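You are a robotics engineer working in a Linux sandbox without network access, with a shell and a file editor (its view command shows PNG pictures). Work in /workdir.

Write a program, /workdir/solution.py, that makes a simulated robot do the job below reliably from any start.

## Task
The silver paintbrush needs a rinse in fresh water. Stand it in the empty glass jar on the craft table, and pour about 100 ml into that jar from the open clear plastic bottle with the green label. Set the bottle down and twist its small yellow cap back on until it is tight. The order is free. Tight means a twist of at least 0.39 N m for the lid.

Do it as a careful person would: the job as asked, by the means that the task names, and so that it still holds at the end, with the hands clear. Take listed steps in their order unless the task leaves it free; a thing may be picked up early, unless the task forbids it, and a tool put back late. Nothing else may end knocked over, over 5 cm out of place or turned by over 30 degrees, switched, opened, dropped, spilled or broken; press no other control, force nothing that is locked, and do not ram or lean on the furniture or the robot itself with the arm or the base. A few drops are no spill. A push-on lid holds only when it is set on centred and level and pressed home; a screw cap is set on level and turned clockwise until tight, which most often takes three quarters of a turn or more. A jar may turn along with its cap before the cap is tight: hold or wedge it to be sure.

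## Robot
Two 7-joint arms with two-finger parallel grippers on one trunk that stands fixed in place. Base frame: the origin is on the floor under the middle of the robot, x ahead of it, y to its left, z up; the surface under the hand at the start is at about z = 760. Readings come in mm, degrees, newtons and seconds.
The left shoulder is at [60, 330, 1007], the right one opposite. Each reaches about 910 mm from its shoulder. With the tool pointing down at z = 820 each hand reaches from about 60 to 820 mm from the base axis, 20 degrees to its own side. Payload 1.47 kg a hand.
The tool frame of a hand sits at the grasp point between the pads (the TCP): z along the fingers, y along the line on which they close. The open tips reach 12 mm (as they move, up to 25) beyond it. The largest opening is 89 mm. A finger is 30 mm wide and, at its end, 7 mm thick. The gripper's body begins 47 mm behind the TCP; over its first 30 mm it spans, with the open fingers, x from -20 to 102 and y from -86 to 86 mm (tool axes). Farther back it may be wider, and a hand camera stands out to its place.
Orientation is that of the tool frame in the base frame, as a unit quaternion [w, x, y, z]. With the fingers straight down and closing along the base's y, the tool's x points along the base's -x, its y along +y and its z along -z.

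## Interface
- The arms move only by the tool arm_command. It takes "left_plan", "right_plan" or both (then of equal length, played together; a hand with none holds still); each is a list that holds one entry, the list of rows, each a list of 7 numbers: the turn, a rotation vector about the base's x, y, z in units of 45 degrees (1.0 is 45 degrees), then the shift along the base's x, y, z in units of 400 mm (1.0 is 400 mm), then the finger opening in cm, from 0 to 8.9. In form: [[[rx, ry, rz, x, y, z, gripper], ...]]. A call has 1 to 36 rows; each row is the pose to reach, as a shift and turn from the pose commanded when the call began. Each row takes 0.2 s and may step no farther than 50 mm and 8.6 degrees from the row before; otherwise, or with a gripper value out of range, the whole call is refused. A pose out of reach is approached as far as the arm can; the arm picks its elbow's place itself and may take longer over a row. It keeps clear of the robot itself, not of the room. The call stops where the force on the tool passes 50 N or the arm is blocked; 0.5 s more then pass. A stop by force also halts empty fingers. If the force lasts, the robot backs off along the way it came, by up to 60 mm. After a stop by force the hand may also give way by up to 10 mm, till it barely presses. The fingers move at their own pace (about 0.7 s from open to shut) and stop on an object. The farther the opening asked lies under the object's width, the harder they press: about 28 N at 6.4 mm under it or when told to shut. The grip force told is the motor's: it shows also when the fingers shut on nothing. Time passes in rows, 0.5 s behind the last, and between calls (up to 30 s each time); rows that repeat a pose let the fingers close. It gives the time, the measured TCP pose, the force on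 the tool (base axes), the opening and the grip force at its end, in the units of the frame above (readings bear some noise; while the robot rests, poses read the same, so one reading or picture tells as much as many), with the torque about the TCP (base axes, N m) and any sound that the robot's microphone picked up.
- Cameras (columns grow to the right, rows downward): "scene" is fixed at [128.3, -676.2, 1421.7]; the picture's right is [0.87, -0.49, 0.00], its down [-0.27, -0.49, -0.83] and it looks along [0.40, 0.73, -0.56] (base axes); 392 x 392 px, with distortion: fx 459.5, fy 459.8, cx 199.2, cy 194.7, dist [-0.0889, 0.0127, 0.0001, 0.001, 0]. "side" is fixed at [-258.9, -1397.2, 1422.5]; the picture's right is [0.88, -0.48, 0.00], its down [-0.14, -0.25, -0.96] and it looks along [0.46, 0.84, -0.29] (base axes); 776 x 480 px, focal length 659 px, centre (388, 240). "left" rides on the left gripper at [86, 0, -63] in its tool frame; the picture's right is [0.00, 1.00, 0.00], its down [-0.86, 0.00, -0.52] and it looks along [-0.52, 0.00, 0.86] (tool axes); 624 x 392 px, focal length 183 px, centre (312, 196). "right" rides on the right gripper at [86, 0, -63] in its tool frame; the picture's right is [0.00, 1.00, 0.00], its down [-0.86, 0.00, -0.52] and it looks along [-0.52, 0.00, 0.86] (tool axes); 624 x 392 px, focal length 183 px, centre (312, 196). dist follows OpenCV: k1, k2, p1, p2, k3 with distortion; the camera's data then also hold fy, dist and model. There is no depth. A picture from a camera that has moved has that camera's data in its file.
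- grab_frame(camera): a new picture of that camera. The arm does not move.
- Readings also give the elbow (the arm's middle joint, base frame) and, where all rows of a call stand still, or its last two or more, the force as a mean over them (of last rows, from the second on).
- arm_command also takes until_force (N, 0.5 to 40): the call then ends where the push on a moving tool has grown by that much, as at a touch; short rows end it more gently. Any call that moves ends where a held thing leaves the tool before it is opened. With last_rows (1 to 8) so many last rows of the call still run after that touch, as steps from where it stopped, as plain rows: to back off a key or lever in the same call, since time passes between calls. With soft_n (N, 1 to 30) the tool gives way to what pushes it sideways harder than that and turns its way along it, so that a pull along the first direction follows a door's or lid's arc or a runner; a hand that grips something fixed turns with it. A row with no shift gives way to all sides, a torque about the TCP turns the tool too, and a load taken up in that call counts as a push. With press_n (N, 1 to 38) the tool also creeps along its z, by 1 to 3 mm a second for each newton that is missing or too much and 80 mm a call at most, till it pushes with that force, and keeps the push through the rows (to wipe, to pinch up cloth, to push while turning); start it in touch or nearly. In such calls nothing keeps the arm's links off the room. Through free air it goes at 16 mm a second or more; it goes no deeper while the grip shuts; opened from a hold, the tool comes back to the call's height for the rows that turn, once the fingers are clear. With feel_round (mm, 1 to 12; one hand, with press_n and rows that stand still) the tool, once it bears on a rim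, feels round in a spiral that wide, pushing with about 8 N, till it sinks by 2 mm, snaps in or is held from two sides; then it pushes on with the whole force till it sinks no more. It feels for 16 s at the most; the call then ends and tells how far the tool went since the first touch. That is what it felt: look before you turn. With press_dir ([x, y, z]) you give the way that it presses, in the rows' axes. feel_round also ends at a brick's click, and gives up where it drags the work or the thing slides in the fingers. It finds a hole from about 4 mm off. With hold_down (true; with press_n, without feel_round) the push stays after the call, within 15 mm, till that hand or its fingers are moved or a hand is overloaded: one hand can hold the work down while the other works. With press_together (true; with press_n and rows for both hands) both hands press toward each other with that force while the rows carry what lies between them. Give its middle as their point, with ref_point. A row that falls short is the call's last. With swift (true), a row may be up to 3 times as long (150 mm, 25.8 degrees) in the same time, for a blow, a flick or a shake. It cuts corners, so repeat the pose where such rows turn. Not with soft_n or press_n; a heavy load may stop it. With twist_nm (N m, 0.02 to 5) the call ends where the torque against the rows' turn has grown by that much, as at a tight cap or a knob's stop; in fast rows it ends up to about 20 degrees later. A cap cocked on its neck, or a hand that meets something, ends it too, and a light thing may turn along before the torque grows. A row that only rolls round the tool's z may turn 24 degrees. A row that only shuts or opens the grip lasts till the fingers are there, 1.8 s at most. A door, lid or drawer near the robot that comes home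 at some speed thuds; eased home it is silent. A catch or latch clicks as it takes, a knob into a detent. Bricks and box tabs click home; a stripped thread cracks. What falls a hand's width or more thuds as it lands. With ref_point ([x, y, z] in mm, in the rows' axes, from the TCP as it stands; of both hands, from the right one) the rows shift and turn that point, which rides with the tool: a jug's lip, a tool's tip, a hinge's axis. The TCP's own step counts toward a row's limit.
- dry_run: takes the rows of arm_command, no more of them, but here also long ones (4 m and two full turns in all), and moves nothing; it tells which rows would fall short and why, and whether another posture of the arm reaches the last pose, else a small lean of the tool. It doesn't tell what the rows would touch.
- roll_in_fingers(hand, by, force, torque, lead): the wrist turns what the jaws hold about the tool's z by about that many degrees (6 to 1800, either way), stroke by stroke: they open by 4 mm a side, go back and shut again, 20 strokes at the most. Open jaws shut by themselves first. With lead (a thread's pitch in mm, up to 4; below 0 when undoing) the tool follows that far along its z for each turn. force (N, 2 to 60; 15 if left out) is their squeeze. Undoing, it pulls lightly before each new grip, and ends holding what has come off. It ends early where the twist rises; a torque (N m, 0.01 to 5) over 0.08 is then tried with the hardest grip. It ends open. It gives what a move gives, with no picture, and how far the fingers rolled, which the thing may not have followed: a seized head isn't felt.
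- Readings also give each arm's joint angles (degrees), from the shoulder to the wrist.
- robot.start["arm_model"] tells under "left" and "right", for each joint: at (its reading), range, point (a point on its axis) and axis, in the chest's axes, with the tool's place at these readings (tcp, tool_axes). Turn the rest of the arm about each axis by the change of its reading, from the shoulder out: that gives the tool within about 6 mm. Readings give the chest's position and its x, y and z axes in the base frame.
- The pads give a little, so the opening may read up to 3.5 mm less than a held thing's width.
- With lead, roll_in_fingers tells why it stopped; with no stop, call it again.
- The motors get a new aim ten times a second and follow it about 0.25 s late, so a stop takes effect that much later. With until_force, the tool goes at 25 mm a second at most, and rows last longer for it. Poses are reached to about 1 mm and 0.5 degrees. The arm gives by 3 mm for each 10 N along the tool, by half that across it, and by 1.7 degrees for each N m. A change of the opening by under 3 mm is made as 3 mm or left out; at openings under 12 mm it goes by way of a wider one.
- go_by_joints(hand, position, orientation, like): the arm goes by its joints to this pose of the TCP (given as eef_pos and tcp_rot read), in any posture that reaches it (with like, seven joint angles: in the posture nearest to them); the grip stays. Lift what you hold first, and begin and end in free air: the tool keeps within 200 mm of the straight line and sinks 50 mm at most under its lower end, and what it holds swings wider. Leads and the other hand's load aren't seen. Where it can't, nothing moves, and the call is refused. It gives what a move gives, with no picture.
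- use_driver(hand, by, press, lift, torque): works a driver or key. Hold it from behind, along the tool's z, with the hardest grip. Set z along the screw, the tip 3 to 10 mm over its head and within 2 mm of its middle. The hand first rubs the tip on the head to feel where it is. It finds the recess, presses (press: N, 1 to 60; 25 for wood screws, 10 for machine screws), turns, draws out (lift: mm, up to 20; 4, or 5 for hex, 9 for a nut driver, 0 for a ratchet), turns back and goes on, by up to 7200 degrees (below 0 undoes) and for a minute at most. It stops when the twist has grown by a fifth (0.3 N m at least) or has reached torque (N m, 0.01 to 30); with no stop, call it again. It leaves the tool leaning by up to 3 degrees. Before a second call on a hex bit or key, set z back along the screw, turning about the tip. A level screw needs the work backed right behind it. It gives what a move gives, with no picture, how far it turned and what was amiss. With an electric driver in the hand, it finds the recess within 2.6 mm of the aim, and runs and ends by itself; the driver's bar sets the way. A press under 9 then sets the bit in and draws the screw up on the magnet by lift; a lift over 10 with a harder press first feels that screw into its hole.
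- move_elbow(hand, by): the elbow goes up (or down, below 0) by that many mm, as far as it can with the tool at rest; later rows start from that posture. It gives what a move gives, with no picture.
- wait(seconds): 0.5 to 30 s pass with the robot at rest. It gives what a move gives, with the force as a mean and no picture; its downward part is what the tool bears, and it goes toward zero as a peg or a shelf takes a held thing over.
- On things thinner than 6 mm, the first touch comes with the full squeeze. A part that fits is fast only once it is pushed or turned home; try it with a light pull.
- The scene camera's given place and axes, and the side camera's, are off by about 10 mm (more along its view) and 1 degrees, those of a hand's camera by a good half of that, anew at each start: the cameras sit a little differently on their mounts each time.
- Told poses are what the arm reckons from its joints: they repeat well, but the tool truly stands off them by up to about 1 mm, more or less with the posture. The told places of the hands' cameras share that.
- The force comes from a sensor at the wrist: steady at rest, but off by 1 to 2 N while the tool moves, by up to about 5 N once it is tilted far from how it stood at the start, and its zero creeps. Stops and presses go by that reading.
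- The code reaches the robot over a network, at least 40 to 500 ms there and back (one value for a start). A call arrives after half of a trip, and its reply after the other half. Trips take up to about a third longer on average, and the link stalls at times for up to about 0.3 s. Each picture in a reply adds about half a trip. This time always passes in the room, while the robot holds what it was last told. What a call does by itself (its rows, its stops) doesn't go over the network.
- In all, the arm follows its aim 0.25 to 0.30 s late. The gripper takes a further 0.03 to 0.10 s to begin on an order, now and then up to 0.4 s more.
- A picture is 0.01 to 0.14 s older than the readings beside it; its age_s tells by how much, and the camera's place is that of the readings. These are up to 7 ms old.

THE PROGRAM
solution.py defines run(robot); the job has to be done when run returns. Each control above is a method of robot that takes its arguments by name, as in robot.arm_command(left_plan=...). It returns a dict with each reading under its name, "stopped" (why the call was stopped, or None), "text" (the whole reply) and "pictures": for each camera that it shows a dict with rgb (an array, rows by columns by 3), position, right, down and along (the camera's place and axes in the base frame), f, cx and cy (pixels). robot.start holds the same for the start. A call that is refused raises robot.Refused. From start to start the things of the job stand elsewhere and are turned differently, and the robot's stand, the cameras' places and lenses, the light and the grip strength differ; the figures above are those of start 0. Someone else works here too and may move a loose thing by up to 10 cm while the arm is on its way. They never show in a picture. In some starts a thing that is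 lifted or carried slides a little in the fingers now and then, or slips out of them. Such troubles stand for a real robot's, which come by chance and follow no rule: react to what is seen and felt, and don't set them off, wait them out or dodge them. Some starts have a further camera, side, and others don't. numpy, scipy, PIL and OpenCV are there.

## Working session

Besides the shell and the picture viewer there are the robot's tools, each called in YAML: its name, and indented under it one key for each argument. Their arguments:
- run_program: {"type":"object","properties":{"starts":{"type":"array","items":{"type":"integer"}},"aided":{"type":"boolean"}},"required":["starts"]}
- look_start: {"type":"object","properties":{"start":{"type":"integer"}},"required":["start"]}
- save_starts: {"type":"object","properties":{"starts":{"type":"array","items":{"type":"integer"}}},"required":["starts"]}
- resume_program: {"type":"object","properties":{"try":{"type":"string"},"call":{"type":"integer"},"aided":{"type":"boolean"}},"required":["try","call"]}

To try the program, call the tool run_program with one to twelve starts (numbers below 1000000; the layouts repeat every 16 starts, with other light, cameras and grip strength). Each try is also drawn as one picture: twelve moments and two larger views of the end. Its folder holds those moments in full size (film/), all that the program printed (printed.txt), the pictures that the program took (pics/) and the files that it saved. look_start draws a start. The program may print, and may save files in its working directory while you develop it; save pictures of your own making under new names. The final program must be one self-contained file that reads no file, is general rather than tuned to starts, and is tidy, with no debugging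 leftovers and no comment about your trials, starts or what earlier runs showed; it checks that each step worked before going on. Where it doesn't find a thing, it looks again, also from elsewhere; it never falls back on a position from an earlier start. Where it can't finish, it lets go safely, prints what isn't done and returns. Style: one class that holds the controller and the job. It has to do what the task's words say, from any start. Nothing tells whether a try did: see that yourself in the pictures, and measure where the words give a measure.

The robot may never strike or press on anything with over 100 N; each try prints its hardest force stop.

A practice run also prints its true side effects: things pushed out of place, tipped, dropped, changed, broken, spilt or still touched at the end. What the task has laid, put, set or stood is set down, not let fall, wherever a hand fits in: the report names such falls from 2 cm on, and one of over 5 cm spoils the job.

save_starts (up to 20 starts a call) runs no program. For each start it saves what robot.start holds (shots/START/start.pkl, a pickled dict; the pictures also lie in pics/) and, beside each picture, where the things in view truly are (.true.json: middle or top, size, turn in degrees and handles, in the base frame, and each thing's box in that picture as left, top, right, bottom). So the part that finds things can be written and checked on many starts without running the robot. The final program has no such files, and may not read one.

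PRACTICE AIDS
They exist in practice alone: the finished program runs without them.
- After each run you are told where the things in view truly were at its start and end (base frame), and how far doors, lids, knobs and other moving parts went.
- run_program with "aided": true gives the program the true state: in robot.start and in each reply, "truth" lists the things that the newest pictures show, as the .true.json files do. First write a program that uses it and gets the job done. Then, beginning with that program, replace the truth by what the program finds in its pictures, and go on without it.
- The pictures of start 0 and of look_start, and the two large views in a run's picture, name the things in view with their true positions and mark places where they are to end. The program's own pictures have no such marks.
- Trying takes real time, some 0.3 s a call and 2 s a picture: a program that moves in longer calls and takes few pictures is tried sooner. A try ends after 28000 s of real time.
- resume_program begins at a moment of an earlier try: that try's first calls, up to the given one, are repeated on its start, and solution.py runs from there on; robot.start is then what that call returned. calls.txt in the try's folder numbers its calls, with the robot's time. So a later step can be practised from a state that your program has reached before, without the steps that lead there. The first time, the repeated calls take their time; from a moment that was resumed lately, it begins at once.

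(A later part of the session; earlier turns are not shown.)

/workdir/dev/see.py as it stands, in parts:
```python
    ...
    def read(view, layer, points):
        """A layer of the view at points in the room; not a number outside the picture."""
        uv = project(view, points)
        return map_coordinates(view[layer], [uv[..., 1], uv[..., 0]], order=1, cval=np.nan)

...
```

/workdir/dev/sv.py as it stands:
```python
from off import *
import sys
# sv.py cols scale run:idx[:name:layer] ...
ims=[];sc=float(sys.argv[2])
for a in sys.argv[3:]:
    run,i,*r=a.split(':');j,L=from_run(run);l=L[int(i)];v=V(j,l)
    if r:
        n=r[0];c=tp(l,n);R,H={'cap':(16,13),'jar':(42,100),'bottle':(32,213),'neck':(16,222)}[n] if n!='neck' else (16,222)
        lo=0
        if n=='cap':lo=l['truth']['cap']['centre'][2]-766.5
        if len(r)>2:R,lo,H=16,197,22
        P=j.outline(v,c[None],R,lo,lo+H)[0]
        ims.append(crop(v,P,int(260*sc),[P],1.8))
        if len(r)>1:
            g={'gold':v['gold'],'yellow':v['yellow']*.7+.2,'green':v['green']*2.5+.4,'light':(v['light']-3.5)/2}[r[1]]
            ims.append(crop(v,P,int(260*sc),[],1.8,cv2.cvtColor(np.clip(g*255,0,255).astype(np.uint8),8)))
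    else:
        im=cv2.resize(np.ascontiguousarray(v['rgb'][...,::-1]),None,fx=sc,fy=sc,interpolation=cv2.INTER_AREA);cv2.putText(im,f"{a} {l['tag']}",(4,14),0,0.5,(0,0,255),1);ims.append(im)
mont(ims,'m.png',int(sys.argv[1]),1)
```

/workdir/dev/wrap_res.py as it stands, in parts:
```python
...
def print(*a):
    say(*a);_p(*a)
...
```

View /workdir/dev/m.png

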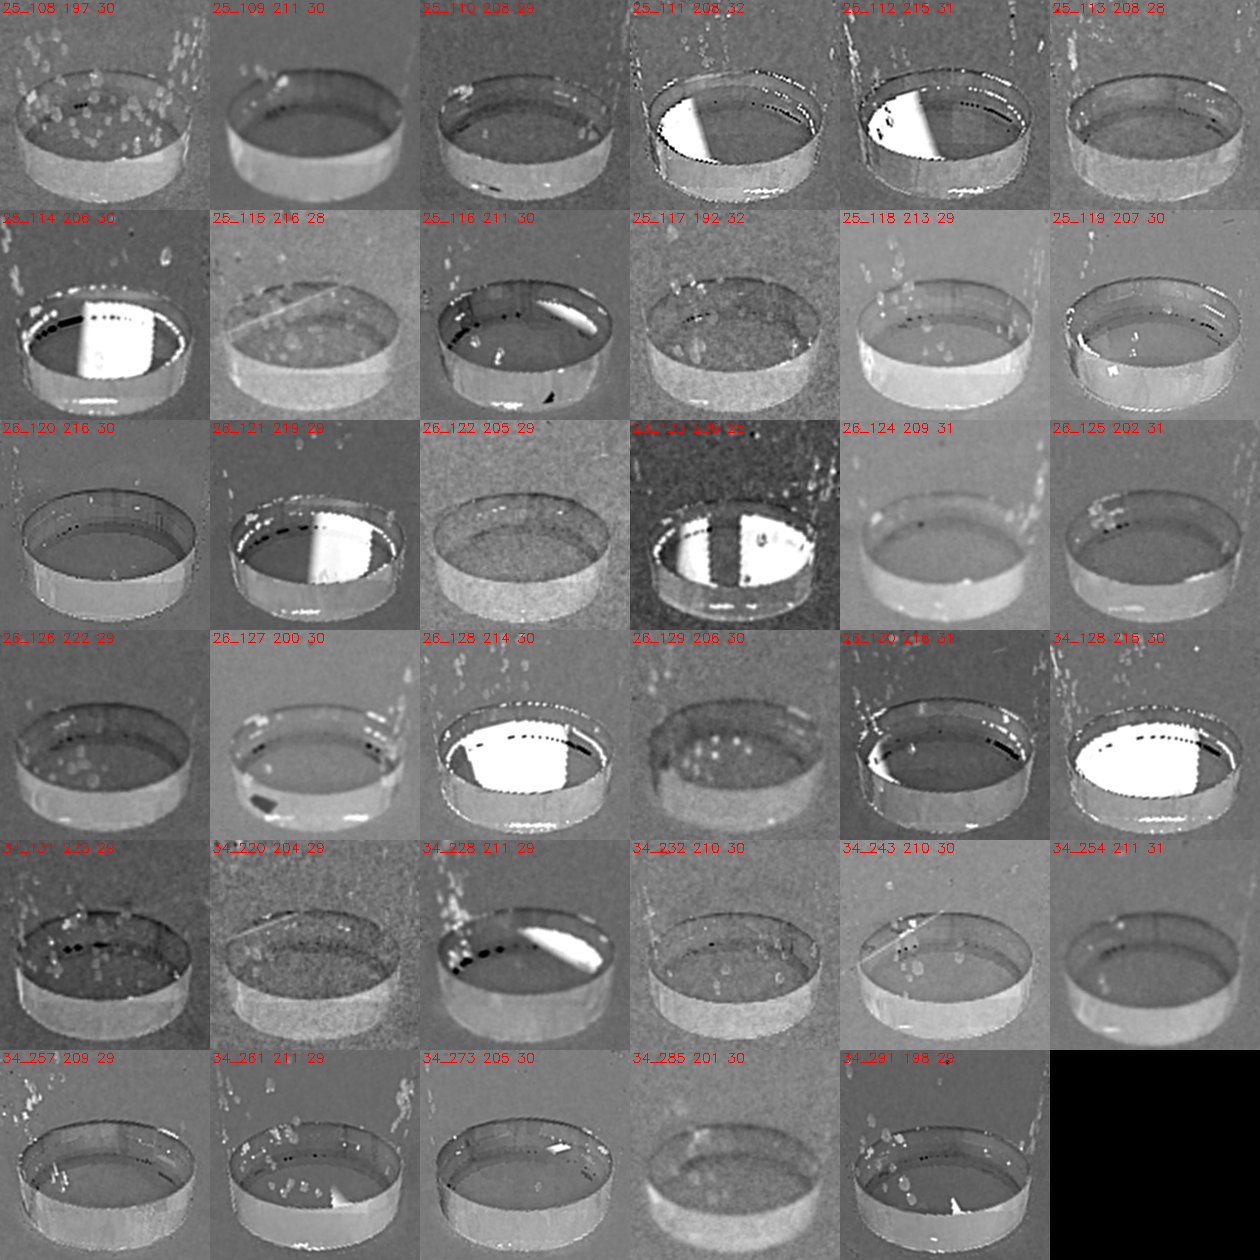

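run_program:
  starts: [300,301,302,303,304,305,306,307,308,309,310,311]

```text
start 300: the program ran to its end; ended at 448 s after 199 calls; force stops 0; side effects: none; picture: runs/035_start300/film.png
truly, at the start (base frame, mm): round paintbrush middle [676.0, 48.0, 777.0], turned 90.0 degrees; rinse jar top [430.0, -322.0, 765.0], turned 2.0 degrees; water bottle middle [521.0, -70.0, 866.0], turned 153.0 degrees; rinsing jar middle [430.0, -322.0, 810.0], turned 2.0 degrees; lid middle [400.0, 170.0, 766.0], turned -90.0 degrees; sepia paint pan middle [621.0, 233.0, 774.0], turned -60.0 degrees; rust paint pan middle [594.0, 280.0, 774.0], turned -60.0 degrees; black paint pan middle [648.0, 185.0, 774.0], turned -60.0 degrees; balloon card middle [646.0, 62.0, 760.0], turned -90.0 degrees; ochre paint pan middle [567.0, 328.0, 773.0], turned -60.0 degrees
truly, at the end (base frame, mm): round paintbrush middle [436.0, -345.0, 852.0], turned 100.0 degrees; rinse jar top [430.0, -322.0, 765.0], turned 2.0 degrees; water bottle middle [521.0, -70.0, 866.0], turned 152.0 degrees; rinsing jar middle [430.0, -322.0, 810.0], turned 2.0 degrees; lid middle [521.0, -70.0, 970.0], turned 6.0 degrees
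weighed 92 drift 31 seen 100
poured 100 t 447.4 calls 199 looks 51

start 301: the program ran to its end; ended at 428 s after 188 calls; force stops 0; side effects: none; picture: runs/035_start301/film.png
truly, at the start (base frame, mm): round paintbrush middle [676.0, -52.0, 777.0], turned 90.0 degrees; rinse jar top [334.0, -322.0, 765.0], turned -14.0 degrees; water bottle middle [298.0, -31.0, 866.0], turned 85.0 degrees; rinsing jar middle [334.0, -322.0, 810.0], turned -14.0 degrees; lid middle [400.0, 70.0, 766.0], turned -90.0 degrees; rust paint pan middle [594.0, 180.0, 774.0], turned -60.0 degrees; sepia paint pan middle [621.0, 133.0, 774.0], turned -60.0 degrees; ochre paint pan middle [567.0, 228.0, 773.0], turned -60.0 degrees; black paint pan middle [648.0, 85.0, 774.0], turned -60.0 degrees; balloon card middle [646.0, -38.0, 760.0], turned -90.0 degrees; white paint pan middle [676.0, 37.0, 774.0], turned -60.0 degrees; violet paint pan middle [631.0, 201.0, 774.0], turned -60.0 degrees; navy paint pan middle [658.0, 153.0, 774.0], turned -60.0 degrees; cobalt paint pan middle [604.0, 249.0, 773.0], turned -60.0 degrees; indigo paint pan middle [685.0, 106.0, 774.0], turned -60.0 degrees; watercolour box middle [673.0, 162.0, 770.0], turned -60.0 degrees
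truly, at the end (base frame, mm): round paintbrush middle [313.0, -332.0, 852.0], turned 19.0 degrees; rinse jar top [334.0, -322.0, 765.0], turned -14.0 degrees; water bottle middle [297.0, -31.0, 866.0], turned 84.0 degrees; rinsing jar middle [334.0, -322.0, 810.0], turned -14.0 degrees; lid middle [297.0, -31.0, 970.0], turned -10.0 degrees
weighed 71 drift 20 seen 97
poured 97 t 428.3 calls 188 looks 50

start 302: the program ran to its end; ended at 393 s after 196 calls; force stops 0; side effects: none; picture: runs/035_start302/film.png
truly, at the start (base frame, mm): round paintbrush middle [626.0, -52.0, 777.0], turned 90.0 degrees; rinse jar top [320.0, -340.0, 765.0], turned -84.0 degrees; water bottle middle [328.0, 3.0, 866.0], turned -76.0 degrees; rinsing jar middle [320.0, -340.0, 810.0], turned -84.0 degrees; lid middle [350.0, 70.0, 766.0], turned -90.0 degrees; sepia paint pan middle [571.0, 133.0, 774.0], turned -60.0 degrees; black paint pan middle [598.0, 85.0, 774.0], turned -60.0 degrees; rust paint pan middle [544.0, 180.0, 774.0], turned -60.0 degrees; balloon card middle [596.0, -38.0, 760.0], turned -90.0 degrees; white paint pan middle [626.0, 37.0, 774.0], turned -60.0 degrees; ochre paint pan middle [517.0, 228.0, 773.0], turned -60.0 degrees; navy paint pan middle [608.0, 153.0, 774.0], turned -60.0 degrees; indigo paint pan middle [635.0, 106.0, 774.0], turned -60.0 degrees; violet paint pan middle [581.0, 201.0, 774.0], turned -60.0 degrees; watercolour box middle [623.0, 162.0, 770.0], turned -60.0 degrees; purple paint pan middle [662.0, 58.0, 774.0], turned -60.0 degrees
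truly, at the end (base frame, mm): round paintbrush middle [314.0, -321.0, 852.0], turned -82.0 degrees; rinse jar top [320.0, -343.0, 765.0], turned -83.0 degrees; water bottle middle [328.0, 3.0, 866.0], turned -76.0 degrees; rinsing jar middle [320.0, -343.0, 810.0], turned -83.0 degrees; sponge middle [515.0, 420.0, 776.0]; happy birthday stamp middle [525.0, -520.0, 774.0], turned -86.0 degrees
weighed 71 drift 10 seen 102
poured 102 t 392.8 calls 196 looks 54

start 303: the program ran to its end; ended at 726 s after 355 calls; force stops 0; side effects: none; picture: runs/035_start303/film.png
truly, at the start (base frame, mm): round paintbrush middle [626.0, 48.0, 777.0], turned 90.0 degrees; rinse jar top [327.0, 72.0, 765.0], turned -132.0 degrees; water bottle middle [540.0, -38.0, 866.0], turned 27.0 degrees; rinsing jar middle [327.0, 72.0, 810.0], turned -132.0 degrees; lid middle [350.0, 170.0, 766.0], turned -90.0 degrees; rust paint pan middle [544.0, 280.0, 774.0], turned -60.0 degrees; ochre paint pan middle [517.0, 328.0, 773.0], turned -60.0 degrees
truly, at the end (base frame, mm): round paintbrush middle [258.0, 102.0, 852.0], turned 40.0 degrees; rinse jar top [276.0, 117.0, 765.0], turned -132.0 degrees; water bottle middle [540.0, -31.0, 866.0], turned 15.0 degrees; rinsing jar middle [276.0, 117.0, 810.0], turned -132.0 degrees; happy birthday stamp middle [525.0, -420.0, 774.0], turned -86.0 degrees; sponge middle [515.0, 520.0, 776.0]; ochre paint pan middle [517.0, 328.0, 773.0], turned -60.0 degrees
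! pour 27 57.9 the jar is not seen where it was ['watch_jar', 'confirm']
weighed 92 drift -10 seen 97
! stand_brush 220 443.9 the brush is not seen where it was ['take', 'confirm']
! stand_brush 258 512.5 the brush is not seen where it was ['take', 'confirm']
! stand_brush 301 602.2 the brush is not seen where it was ['take', 'confirm']
poured 97 t 726.1 calls 355 looks 85

start 304: the program ran to its end; ended at 523 s after 238 calls; force stops 0; side effects: none; picture: runs/035_start304/film.png
truly, at the start (base frame, mm): round paintbrush middle [626.0, -52.0, 777.0], turned 90.0 degrees; rinse jar top [324.0, -156.0, 765.0], turned -31.0 degrees; water bottle middle [421.0, -47.0, 866.0], turned -77.0 degrees; rinsing jar middle [324.0, -156.0, 810.0], turned -31.0 degrees; lid middle [350.0, 70.0, 766.0], turned -90.0 degrees; rust paint pan middle [544.0, 180.0, 774.0], turned -60.0 degrees; ochre paint pan middle [517.0, 228.0, 773.0], turned -60.0 degrees; sepia paint pan middle [571.0, 133.0, 774.0], turned -60.0 degrees; black paint pan middle [598.0, 85.0, 774.0], turned -60.0 degrees; violet paint pan middle [581.0, 201.0, 774.0], turned -60.0 degrees
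truly, at the end (base frame, mm): round paintbrush middle [339.0, -174.0, 852.0], turned 140.0 degrees; rinse jar top [324.0, -156.0, 765.0], turned -31.0 degrees; water bottle middle [421.0, -49.0, 866.0], turned -76.0 degrees; rinsing jar middle [324.0, -156.0, 810.0], turned -31.0 degrees; lid middle [421.0, -49.0, 970.0], turned -11.0 degrees; sponge middle [515.0, 420.0, 776.0]; happy birthday stamp middle [525.0, -520.0, 774.0], turned -86.0 degrees
weighed 51 drift 0 seen 107
! stand_brush 184 391.2 the jar is not seen where it was ['watch_jar', 'confirm']
poured 107 t 523.0 calls 238 looks 63

start 305: the program ran to its end; ended at 448 s after 203 calls; force stops 0; side effects: none; picture: runs/035_start305/film.png
truly, at the start (base frame, mm): round paintbrush middle [676.0, -2.0, 777.0], turned 90.0 degrees; rinse jar top [341.0, -227.0, 765.0], turned -159.0 degrees; water bottle middle [497.0, -54.0, 866.0], turned -122.0 degrees; rinsing jar middle [341.0, -227.0, 810.0], turned -159.0 degrees; lid middle [400.0, 120.0, 766.0], turned -90.0 degrees; rust paint pan middle [594.0, 230.0, 774.0], turned -60.0 degrees; ochre paint pan middle [567.0, 278.0, 773.0], turned -60.0 degrees; sepia paint pan middle [621.0, 183.0, 774.0], turned -60.0 degrees; happy birthday stamp middle [575.0, -470.0, 774.0], turned -86.0 degrees; black paint pan middle [648.0, 135.0, 774.0], turned -60.0 degrees; blank card middle [645.0, -335.0, 762.0], turned -92.0 degrees; violet paint pan middle [631.0, 251.0, 774.0], turned -60.0 degrees; cobalt paint pan middle [604.0, 299.0, 773.0], turned -60.0 degrees
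truly, at the end (base frame, mm): round paintbrush middle [326.0, -240.0, 852.0], turned 39.0 degrees; rinse jar top [343.0, -225.0, 765.0], turned -159.0 degrees; water bottle middle [497.0, -56.0, 866.0], turned -134.0 degrees; rinsing jar middle [343.0, -225.0, 810.0], turned -159.0 degrees; lid middle [497.0, -56.0, 970.0], turned 10.0 degrees
weighed 82 drift 0 seen 101
poured 101 t 447.6 calls 203 looks 56

start 306: the program ran to its end; ended at 401 s after 192 calls; force stops 0; side effects: none; picture: runs/035_start306/film.png
truly, at the start (base frame, mm): round paintbrush middle [626.0, -2.0, 777.0], turned 90.0 degrees; rinse jar top [322.0, -28.0, 765.0], turned 83.0 degrees; water bottle middle [332.0, 218.0, 866.0], turned -143.0 degrees; rinsing jar middle [322.0, -28.0, 810.0], turned 83.0 degrees; balloon card middle [596.0, 12.0, 760.0], turned -90.0 degrees; lid middle [350.0, 120.0, 766.0], turned -90.0 degrees; white paint pan middle [626.0, 87.0, 774.0], turned -60.0 degrees; black paint pan middle [598.0, 135.0, 774.0], turned -60.0 degrees; sepia paint pan middle [571.0, 183.0, 774.0], turned -60.0 degrees; purple paint pan middle [662.0, 108.0, 774.0], turned -60.0 degrees; indigo paint pan middle [635.0, 156.0, 774.0], turned -60.0 degrees; rust paint pan middle [544.0, 230.0, 774.0], turned -60.0 degrees; navy paint pan middle [608.0, 203.0, 774.0], turned -60.0 degrees; ochre paint pan middle [517.0, 278.0, 773.0], turned -60.0 degrees; sky blue paint pan middle [699.0, 129.0, 774.0], turned -60.0 degrees
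truly, at the end (base frame, mm): round paintbrush middle [342.0, -36.0, 851.0], turned 161.0 degrees; rinse jar top [320.0, -27.0, 765.0], turned 83.0 degrees; water bottle middle [332.0, 219.0, 866.0], turned -148.0 degrees; rinsing jar middle [320.0, -27.0, 810.0], turned 83.0 degrees; lid middle [332.0, 219.0, 970.0], turned 43.0 degrees; sponge middle [515.0, 470.0, 776.0]; happy birthday stamp middle [525.0, -470.0, 774.0], turned -86.0 degrees
weighed 92 drift -10 seen 98
poured 98 t 401.4 calls 192 looks 52

start 307: the program ran to its end; ended at 599 s after 258 calls; force stops 0; side effects: none; picture: runs/035_start307/film.png
truly, at the start (base frame, mm): round paintbrush middle [626.0, -52.0, 777.0], turned 90.0 degrees; rinse jar top [400.0, -385.0, 765.0], turned 172.0 degrees; water bottle middle [221.0, -104.0, 866.0], turned -107.0 degrees; rinsing jar middle [400.0, -385.0, 810.0], turned 172.0 degrees; lid middle [350.0, 70.0, 766.0], turned -90.0 degrees
truly, at the end (base frame, mm): round paintbrush middle [403.0, -408.0, 852.0], turned 99.0 degrees; rinse jar top [400.0, -385.0, 765.0], turned 172.0 degrees; water bottle middle [220.0, -104.0, 866.0], turned -107.0 degrees; rinsing jar middle [400.0, -385.0, 810.0], turned 172.0 degrees; lid middle [220.0, -104.0, 970.0], turned 4.0 degrees; sponge middle [515.0, 420.0, 776.0]; happy birthday stamp middle [525.0, -520.0, 774.0], turned -86.0 degrees
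! pour 68 141.3 the jar has moved ['dose', 'dose', 'gauge']
weighed 41 drift 10 seen 52
poured 96 t 599.2 calls 258 looks 72

start 308: the program ran to its end; ended at 468 s after 231 calls; force stops 0; side effects: none; picture: runs/035_start308/film.png
truly, at the start (base frame, mm): round paintbrush middle [676.0, -52.0, 777.0], turned 90.0 degrees; rinse jar top [306.0, -317.0, 765.0], turned 71.0 degrees; water bottle middle [379.0, -12.0, 866.0], turned -51.0 degrees; rinsing jar middle [306.0, -317.0, 810.0], turned 71.0 degrees; lid middle [400.0, 70.0, 766.0], turned -90.0 degrees
truly, at the end (base frame, mm): round paintbrush middle [383.0, -300.0, 852.0], turned -100.0 degrees; rinse jar top [378.0, -323.0, 765.0], turned 71.0 degrees; water bottle middle [377.0, -12.0, 866.0], turned -48.0 degrees; rinsing jar middle [378.0, -323.0, 810.0], turned 71.0 degrees; lid middle [377.0, -12.0, 970.0], turned 5.0 degrees
! pour 27 58.9 the jar is not where it was ['watch_jar', 'confirm']
weighed 102 drift -10 seen 105
poured 105 t 468.4 calls 231 looks 62

start 309: the program ran to its end; ended at 461 s after 197 calls; force stops 0; side effects: none; picture: runs/035_start309/film.png
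truly, at the start (base frame, mm): round paintbrush middle [626.0, -52.0, 777.0], turned 90.0 degrees; rinse jar top [357.0, -420.0, 765.0], turned -53.0 degrees; water bottle middle [231.0, 78.0, 866.0], turned -74.0 degrees; rinsing jar middle [357.0, -420.0, 810.0], turned -53.0 degrees; lid middle [350.0, 70.0, 766.0], turned -90.0 degrees; sepia paint pan middle [571.0, 133.0, 774.0], turned -60.0 degrees; rust paint pan middle [544.0, 180.0, 774.0], turned -60.0 degrees; black paint pan middle [598.0, 85.0, 774.0], turned -60.0 degrees; ochre paint pan middle [517.0, 228.0, 773.0], turned -60.0 degrees; white paint pan middle [626.0, 37.0, 774.0], turned -60.0 degrees; balloon card middle [596.0, -38.0, 760.0], turned -90.0 degrees; navy paint pan middle [608.0, 153.0, 774.0], turned -60.0 degrees; violet paint pan middle [581.0, 201.0, 774.0], turned -60.0 degrees; indigo paint pan middle [635.0, 106.0, 774.0], turned -60.0 degrees; cobalt paint pan middle [554.0, 249.0, 773.0], turned -60.0 degrees; watercolour box middle [623.0, 162.0, 770.0], turned -60.0 degrees
truly, at the end (base frame, mm): round paintbrush middle [352.0, -441.0, 852.0], turned 81.0 degrees; rinse jar top [357.0, -418.0, 765.0], turned -53.0 degrees; water bottle middle [230.0, 78.0, 866.0], turned -74.0 degrees; rinsing jar middle [357.0, -418.0, 810.0], turned -53.0 degrees; lid middle [230.0, 78.0, 970.0], turned 8.0 degrees; sponge middle [515.0, 420.0, 776.0]; happy birthday stamp middle [525.0, -520.0, 774.0], turned -86.0 degrees
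weighed 102 drift 10 seen 92
poured 92 t 461.1 calls 197 looks 54

start 310: the program ran to its end; ended at 435 s after 204 calls; force stops 0; side effects: none; picture: runs/035_start310/film.png
truly, at the start (base frame, mm): round paintbrush middle [626.0, -52.0, 777.0], turned 90.0 degrees; rinse jar top [264.0, -340.0, 765.0], turned 90.0 degrees; water bottle middle [263.0, 13.0, 866.0], turned -48.0 degrees; rinsing jar middle [264.0, -340.0, 810.0], turned 90.0 degrees; lid middle [350.0, 70.0, 766.0], turned -90.0 degrees; sepia paint pan middle [571.0, 133.0, 774.0], turned -60.0 degrees; black paint pan middle [598.0, 85.0, 774.0], turned -60.0 degrees; rust paint pan middle [544.0, 180.0, 774.0], turned -60.0 degrees; balloon card middle [596.0, -38.0, 760.0], turned -90.0 degrees; white paint pan middle [626.0, 37.0, 774.0], turned -60.0 degrees; ochre paint pan middle [517.0, 228.0, 773.0], turned -60.0 degrees; navy paint pan middle [608.0, 153.0, 774.0], turned -60.0 degrees; indigo paint pan middle [635.0, 106.0, 774.0], turned -60.0 degrees; violet paint pan middle [581.0, 201.0, 774.0], turned -60.0 degrees; purple paint pan middle [662.0, 58.0, 774.0], turned -60.0 degrees; watercolour box middle [623.0, 162.0, 770.0], turned -60.0 degrees
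truly, at the end (base frame, mm): round paintbrush middle [259.0, -320.0, 852.0], turned -82.0 degrees; rinse jar top [264.0, -343.0, 765.0], turned 90.0 degrees; water bottle middle [245.0, 23.0, 866.0], turned -45.0 degrees; rinsing jar middle [264.0, -343.0, 810.0], turned 90.0 degrees; sponge middle [515.0, 420.0, 776.0]; lid middle [245.0, 23.0, 970.0], turned 10.0 degrees; happy birthday stamp middle [525.0, -520.0, 774.0], turned -86.0 degrees
creep [-14.8   0.  -10.3] 93.4
weighed 61 drift 10 seen 97
poured 97 t 435.2 calls 204 looks 58

start 311: the program ran to its end; ended at 496 s after 251 calls; force stops 0; side effects: none; picture: runs/035_start311/film.png
truly, at the start (base frame, mm): round paintbrush middle [676.0, -2.0, 777.0], turned 90.0 degrees; rinse jar top [350.0, -198.0, 765.0], turned 133.0 degrees; water bottle middle [424.0, -17.0, 866.0], turned 94.0 degrees; rinsing jar middle [350.0, -198.0, 810.0], turned 133.0 degrees; lid middle [400.0, 120.0, 766.0], turned -90.0 degrees; rust paint pan middle [594.0, 230.0, 774.0], turned -60.0 degrees; sepia paint pan middle [621.0, 183.0, 774.0], turned -60.0 degrees; ochre paint pan middle [567.0, 278.0, 773.0], turned -60.0 degrees; black paint pan middle [648.0, 135.0, 774.0], turned -60.0 degrees
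truly, at the end (base frame, mm): round paintbrush middle [341.0, -138.0, 852.0], turned 159.0 degrees; rinse jar top [320.0, -128.0, 765.0], turned 131.0 degrees; water bottle middle [418.0, -14.0, 866.0], turned 105.0 degrees; rinsing jar middle [320.0, -128.0, 810.0], turned 131.0 degrees
! pour 20 41.8 the bottle has slid in the fingers ['bring', 'check_bottle']
! pour 45 99.4 the jar is not where it was ['watch_jar', 'confirm']
set down (np.float64(2.3), array([417.4,  -7.2, 760. ]), 15) {'brush'}
weighed 122 drift -10 seen 101
poured 101 t 496.4 calls 251 looks 67
```

```bash
cd /workdir/runs; awk '/STEP stand_brush/{c++} c>=1' 035_start303/out.txt | grep -E "LOOK|fit brush|^!" | cut -c1-100 | paste -s -d' ' | sed 's/  */ /g; s/LOOK/\nLOOK/g' | head -36; echo; grep -B7 "^! stand" 035_start304/out.txt | grep -E "LOOK|fit"; grep -B22 "^! pour" 035_start307/out.txt | grep -E "LOOK|fit|water" | paste -s -d' ' | sed 's/  */ /g; s/LOOK/\nLOOK/g'; grep -E "water|STEP" 035_start307/out.txt | awk '{printf "%s ",$2}'
```

```text
 
LOOK 54 left survey<find fit brush [631.8 -42.6 762. ] [ 4.2 99.5 8.7] [70.9] 
LOOK 55 right survey<find fit brush [649.5 176.7 762. ] [-60.9 78.9 8.7] [74.2] 
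LOOK 56 right survey<find fit brush [628.2 -28.9 762. ] [ 5.5 99.5 8.7] [75.7] 
LOOK 57 left survey<find fit brush [751.5 171.3 762. ] [-57.6 81.3 8.7] [72.5] 
LOOK 58 right survey<find fit brush [656.3 187.1 762. ] [-65. 75.5 8.7] [87.6] 
LOOK 59 left confirm<take fit brush [738.9 248.2 762. ] [-55.4 82.8 8.7] [58.] ! stand_brush 220 443.9 the brush is not seen where it was ['take', 'confirm'] 
LOOK 60 right survey<find fit brush [627.8 -34.1 762. ] [ 4.8 99.5 8.7] [80.3] 
LOOK 61 left survey<find fit brush [631.6 -40.3 762. ] [ 4.8 99.5 8.7] [60.6] 
LOOK 62 left survey<find fit brush [631.6 -57.5 762. ] [ 2.9 99.6 8.7] [76.8] 
LOOK 63 right survey<find fit brush [649.2 177.3 762. ] [-59.1 80.2 8.7] [73.6] 
LOOK 64 left survey<find fit brush [748.1 177.3 762. ] [-57.9 81.1 8.7] [67.5] 
LOOK 65 right survey<find fit brush [652.3 184.8 762. ] [-56.2 82.2 8.7] [94.4] 
LOOK 66 left confirm<take fit brush [601. 148.1 762. ] [-49.3 86.6 8.7] [49.1] ! stand_brush 258 512.5 the brush is not seen where it was ['take', 'confirm'] 
LOOK 67 right survey<find fit brush [627.9 -30. 762. ] [ 4.4 99.5 8.7] [76.6] 
LOOK 68 left survey<find fit brush [632.1 -43.3 762. ] [ 2.5 99.6 8.7] [74.9] 
LOOK 69 left survey<find fit brush [633.5 -36.5 762. ] [ 2.5 99.6 8.7] [73.2] 
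LOOK 70 left survey<find fit brush [677.5 121.7 762. ] [-57.7 81.2 8.7] [62.8] 
LOOK 71 right survey<find fit brush [650.1 176.1 762. ] [-59.8 79.7 8.7] [76.8] 
LOOK 72 right survey<find fit brush [662. 171.3 762. ] [-63.4 76.8 8.7] [74.1] 
LOOK 73 right survey<find fit brush [652.5 183.4 762. ] [-55.7 82.6 8.7] [88.6] 
LOOK 74 left confirm<take fit brush [600.6 145.1 762. ] [-46.9 87.9 8.7] [70.2] ! stand_brush 301 602.2 the brush is not seen where it was ['take', 'confirm'] 
LOOK 75 left survey<find fit brush [720.9 222. 762. ] [-60. 79.6 8.7] [57.1] 
LOOK 76 right survey<find fit brush [628. -41.5 762. ] [ 4.8 99.5 8.7] [75.8] 
LOOK 77 left survey<find fit brush [630.7 -40.6 762. ] [ 6.1 99.4 8.7] [89.4] 
LOOK 78 left confirm<take fit brush [629.1 -58.2 762. ] [ 0.3 99.6 8.7] [94.4] fit brush [630.9 -45.7 762. ] [-4.1 97.7 20.8] [82.7 78.9] 
LOOK 79 left confirm<take fit brush [627.3 -55.3 762. ] [ 1. 99.6 8.7] [87.8] fit brush [629.4 -43. 762. ] [-1.4 98.3 18.2] [66.9 66.6 64.4] 
LOOK 80 right confirm<watch_jar 
LOOK 81 right confirm<watch_jar 
LOOK 82 right confirm<stand_brush 
LOOK 83 right confirm<stand_brush 
LOOK 84 right confirm<stand_brush

   LOOK 51 left confirm<watch_jar
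     fit jar [ 323.7 -155.1] [91.] err 
   LOOK 52 left confirm<watch_jar
     fit jar [ 304.1 -165.1] [38.] err 
 fit jar [ 401.1 -385.8] [67.] err water 0 
LOOK 20 left gauge<dose fit jar [ 400.6 -387.3] [67.] err water 0 
LOOK 21 left gauge<dose fit jar [ 400.2 -386.7] [67.] err water 0 
LOOK 22 left gauge<dose fit jar [ 400.2 -387.3] [69.] err water 0 
LOOK 23 left gauge<dose fit jar [ 400.7 -386.7] [71.] err water 43.5 
LOOK 24 left gauge<dose fit jar [ 392.2 -387.7] [66.] err 
STEP 0 0 0 0 0 0 0 0 0 0 0 0 0 43.5 STEP 0 0 0 0 0 0 0 0 0 0 0 0 0 0 19.8 32.2 38.5 46.0 49.8 52.2 STEP STEP 
```

```bash
cd /workdir/dev; python sv.py 2 1 035_start303:54 035_start303:58 035_start304:52 035_start307:24 035_start307:23 035_start303:56
```

```text
(no output)
```

View /workdir/dev/m.png

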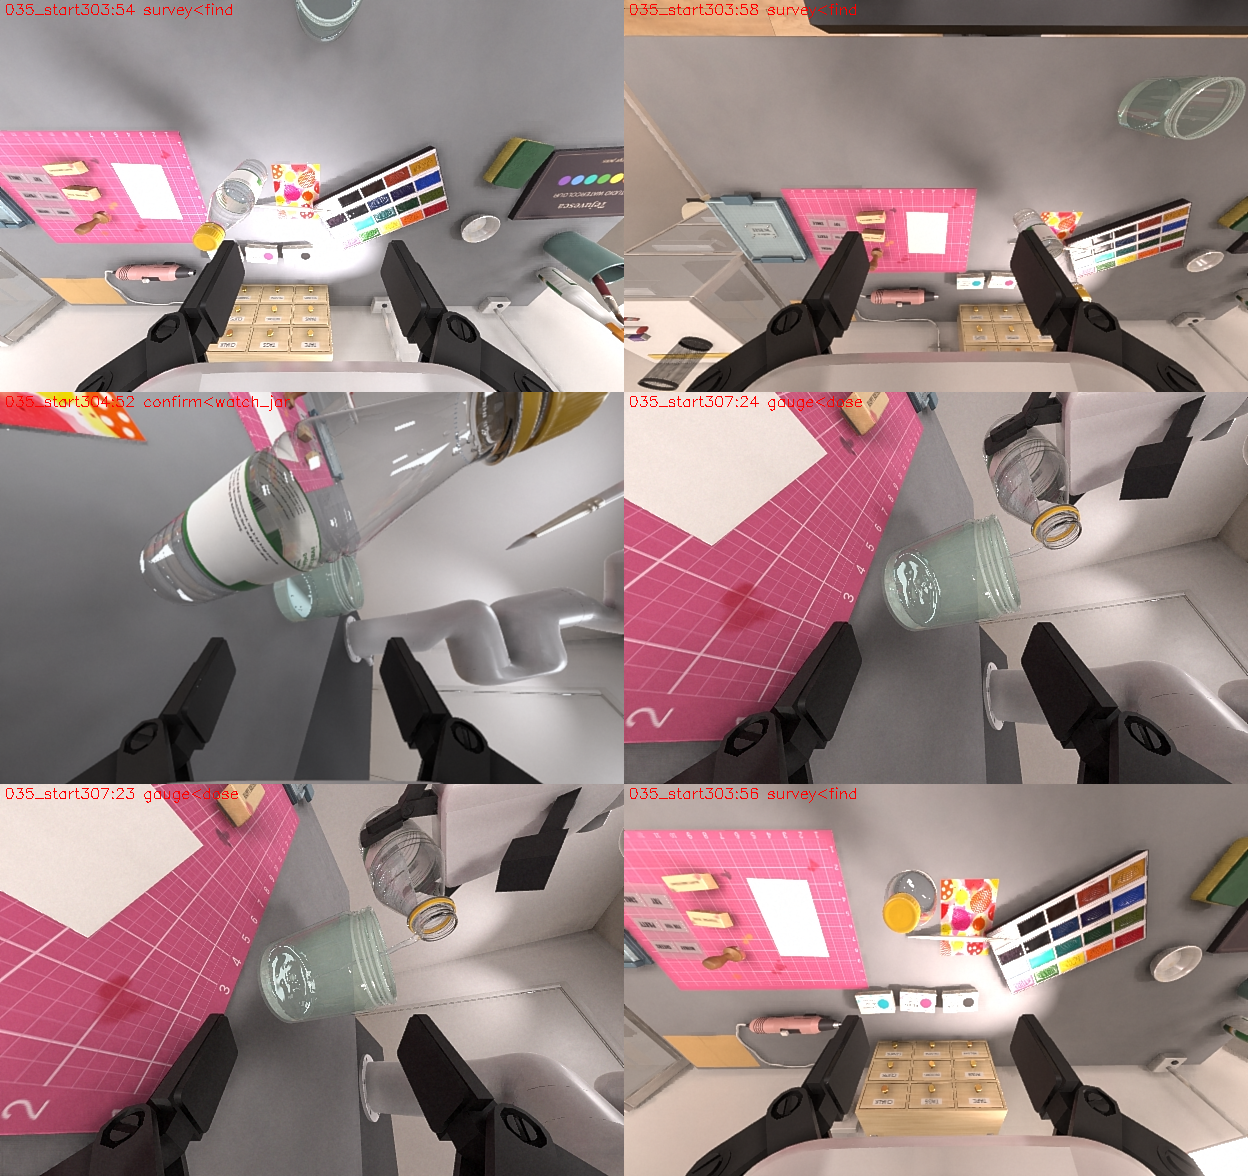

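```bash
cd /workdir/dev; cat > bq.py <<'E'
import glob,re,pickle,numpy as np
np.set_printoptions(precision=2,suppress=True,linewidth=200)
dev=[];T=[];F=[]
for f in sorted(glob.glob('/workdir/runs/0[23]*/out.txt')):
    if f[14:17]<'021' or 'start131' in f and '026' in f or '025_start108' in f:continue
    t=open(f).read()
    G=np.array([[float(x) for x in m] for m in re.findall(r'gauge<dose\n\s+fit jar \[\s*(\S+)\s+(\S+)\s*\] \[(\d+)',t)])
    if len(G):dev.append((np.linalg.norm(G[:,:2]-G[0,:2],axis=1).max().round(1),G[:,2].min(),f[14:-8]))
    S=re.findall(r'go_ \w \S+ \[([^\]]*)\][^\n]*\n\s+LOOK \d+ \w+ survey<find\n[^\n]*\n\s+fit brush \[([^\]]*)\] \[([^\]]*)\] \[([^\]]*)\]',t)
    for p,e,d,s in S:
        p=np.array(eval(p));e=np.array(e.split(),float);d=np.array(d.split(),float);s=float(s)
        ok=abs(d[0])<20 and d[1]>0 and 610<e[0]<695 and e[1]<-20
        (T if ok else F).append((round(np.linalg.norm(e[:2]-p[:2]+[86,0])),s))
print(sorted(dev)[-6:],sorted(dev,key=lambda d:d[1])[:4]);T=np.array(T);print(len(T),np.percentile(T[:,0],[0,50,90,100]),np.sort(T[:,1])[:22]);print(sorted(F))
E
python bq.py; grep -E "^[0-9]+ arm|water|LOOK.*gauge" ../runs/035_start307/out.txt | grep -B4 -A6 "water 43.5" | cut -c1-70; python sv.py 2 1 035_start307:36 035_start307:58
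```

```text
[(np.float64(4.0), np.float64(71.0), '035_start305'), (np.float64(4.2), np.float64(59.0), '023_start60'), (np.float64(4.2), np.float64(62.0), '034_start243'), (np.float64(4.3), np.float64(73.0), '023_start61'), (np.float64(4.8), np.float64(70.0), '025_start112'), (np.float64(8.0), np.float64(62.0), '035_start307')] [(np.float64(1.0), np.float64(54.0), '034_start261'), (np.float64(3.9), np.float64(54.0), '034_start291'), (np.float64(3.2), np.float64(56.0), '025_start117'), (np.float64(3.6), np.float64(57.0), '021_start51')]
88 [127.  343.5 384.3 486. ] [60.6 70.9 73.2 74.9 75.7 75.8 76.6 76.8 77.1 78.2 78.5 80.3 83.3 86.3 86.6 86.8 87.4 88.2 88.3 89.  89.4 89.6]
[(218, 60.8), (358, 57.1), (383, 73.6), (383, 74.2), (383, 76.8), (419, 85.3), (420, 71.9), (455, 62.8), (511, 67.5), (515, 72.5), (600, 74.1), (603, 88.6), (603, 94.4), (608, 87.6)]
   LOOK 22 left gauge<dose
     water 0
64 arm r 136.9 [400.4, -524.5, 882.6] F [0.3, -0.2, -2.9] w 60.4  
   LOOK 23 left gauge<dose
     water 43.5
66 arm r 138.6 [400.4, -524.4, 882.7] F [0.4, -0.2, -2.8] w 60.4  
   LOOK 24 left gauge<dose
68 arm r 141.3 [400.8, -504.1, 883.2] F [0.2, 0.1, -2.5] w 60.4  
69 arm l 142.4 [439.4, -301.7, 829.0] F [-2.4, 0.9, -0.2] w 88.8  
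70 arm l 145.6 [439.2, -301.3, 1049.8] F [-1.8, 0.9, -0.5] w 88.8  
74 arm l 150.8 [309.6, 419.9, 1150.1] F [-0.5, -0.2, -0.8] w 88.8  
```

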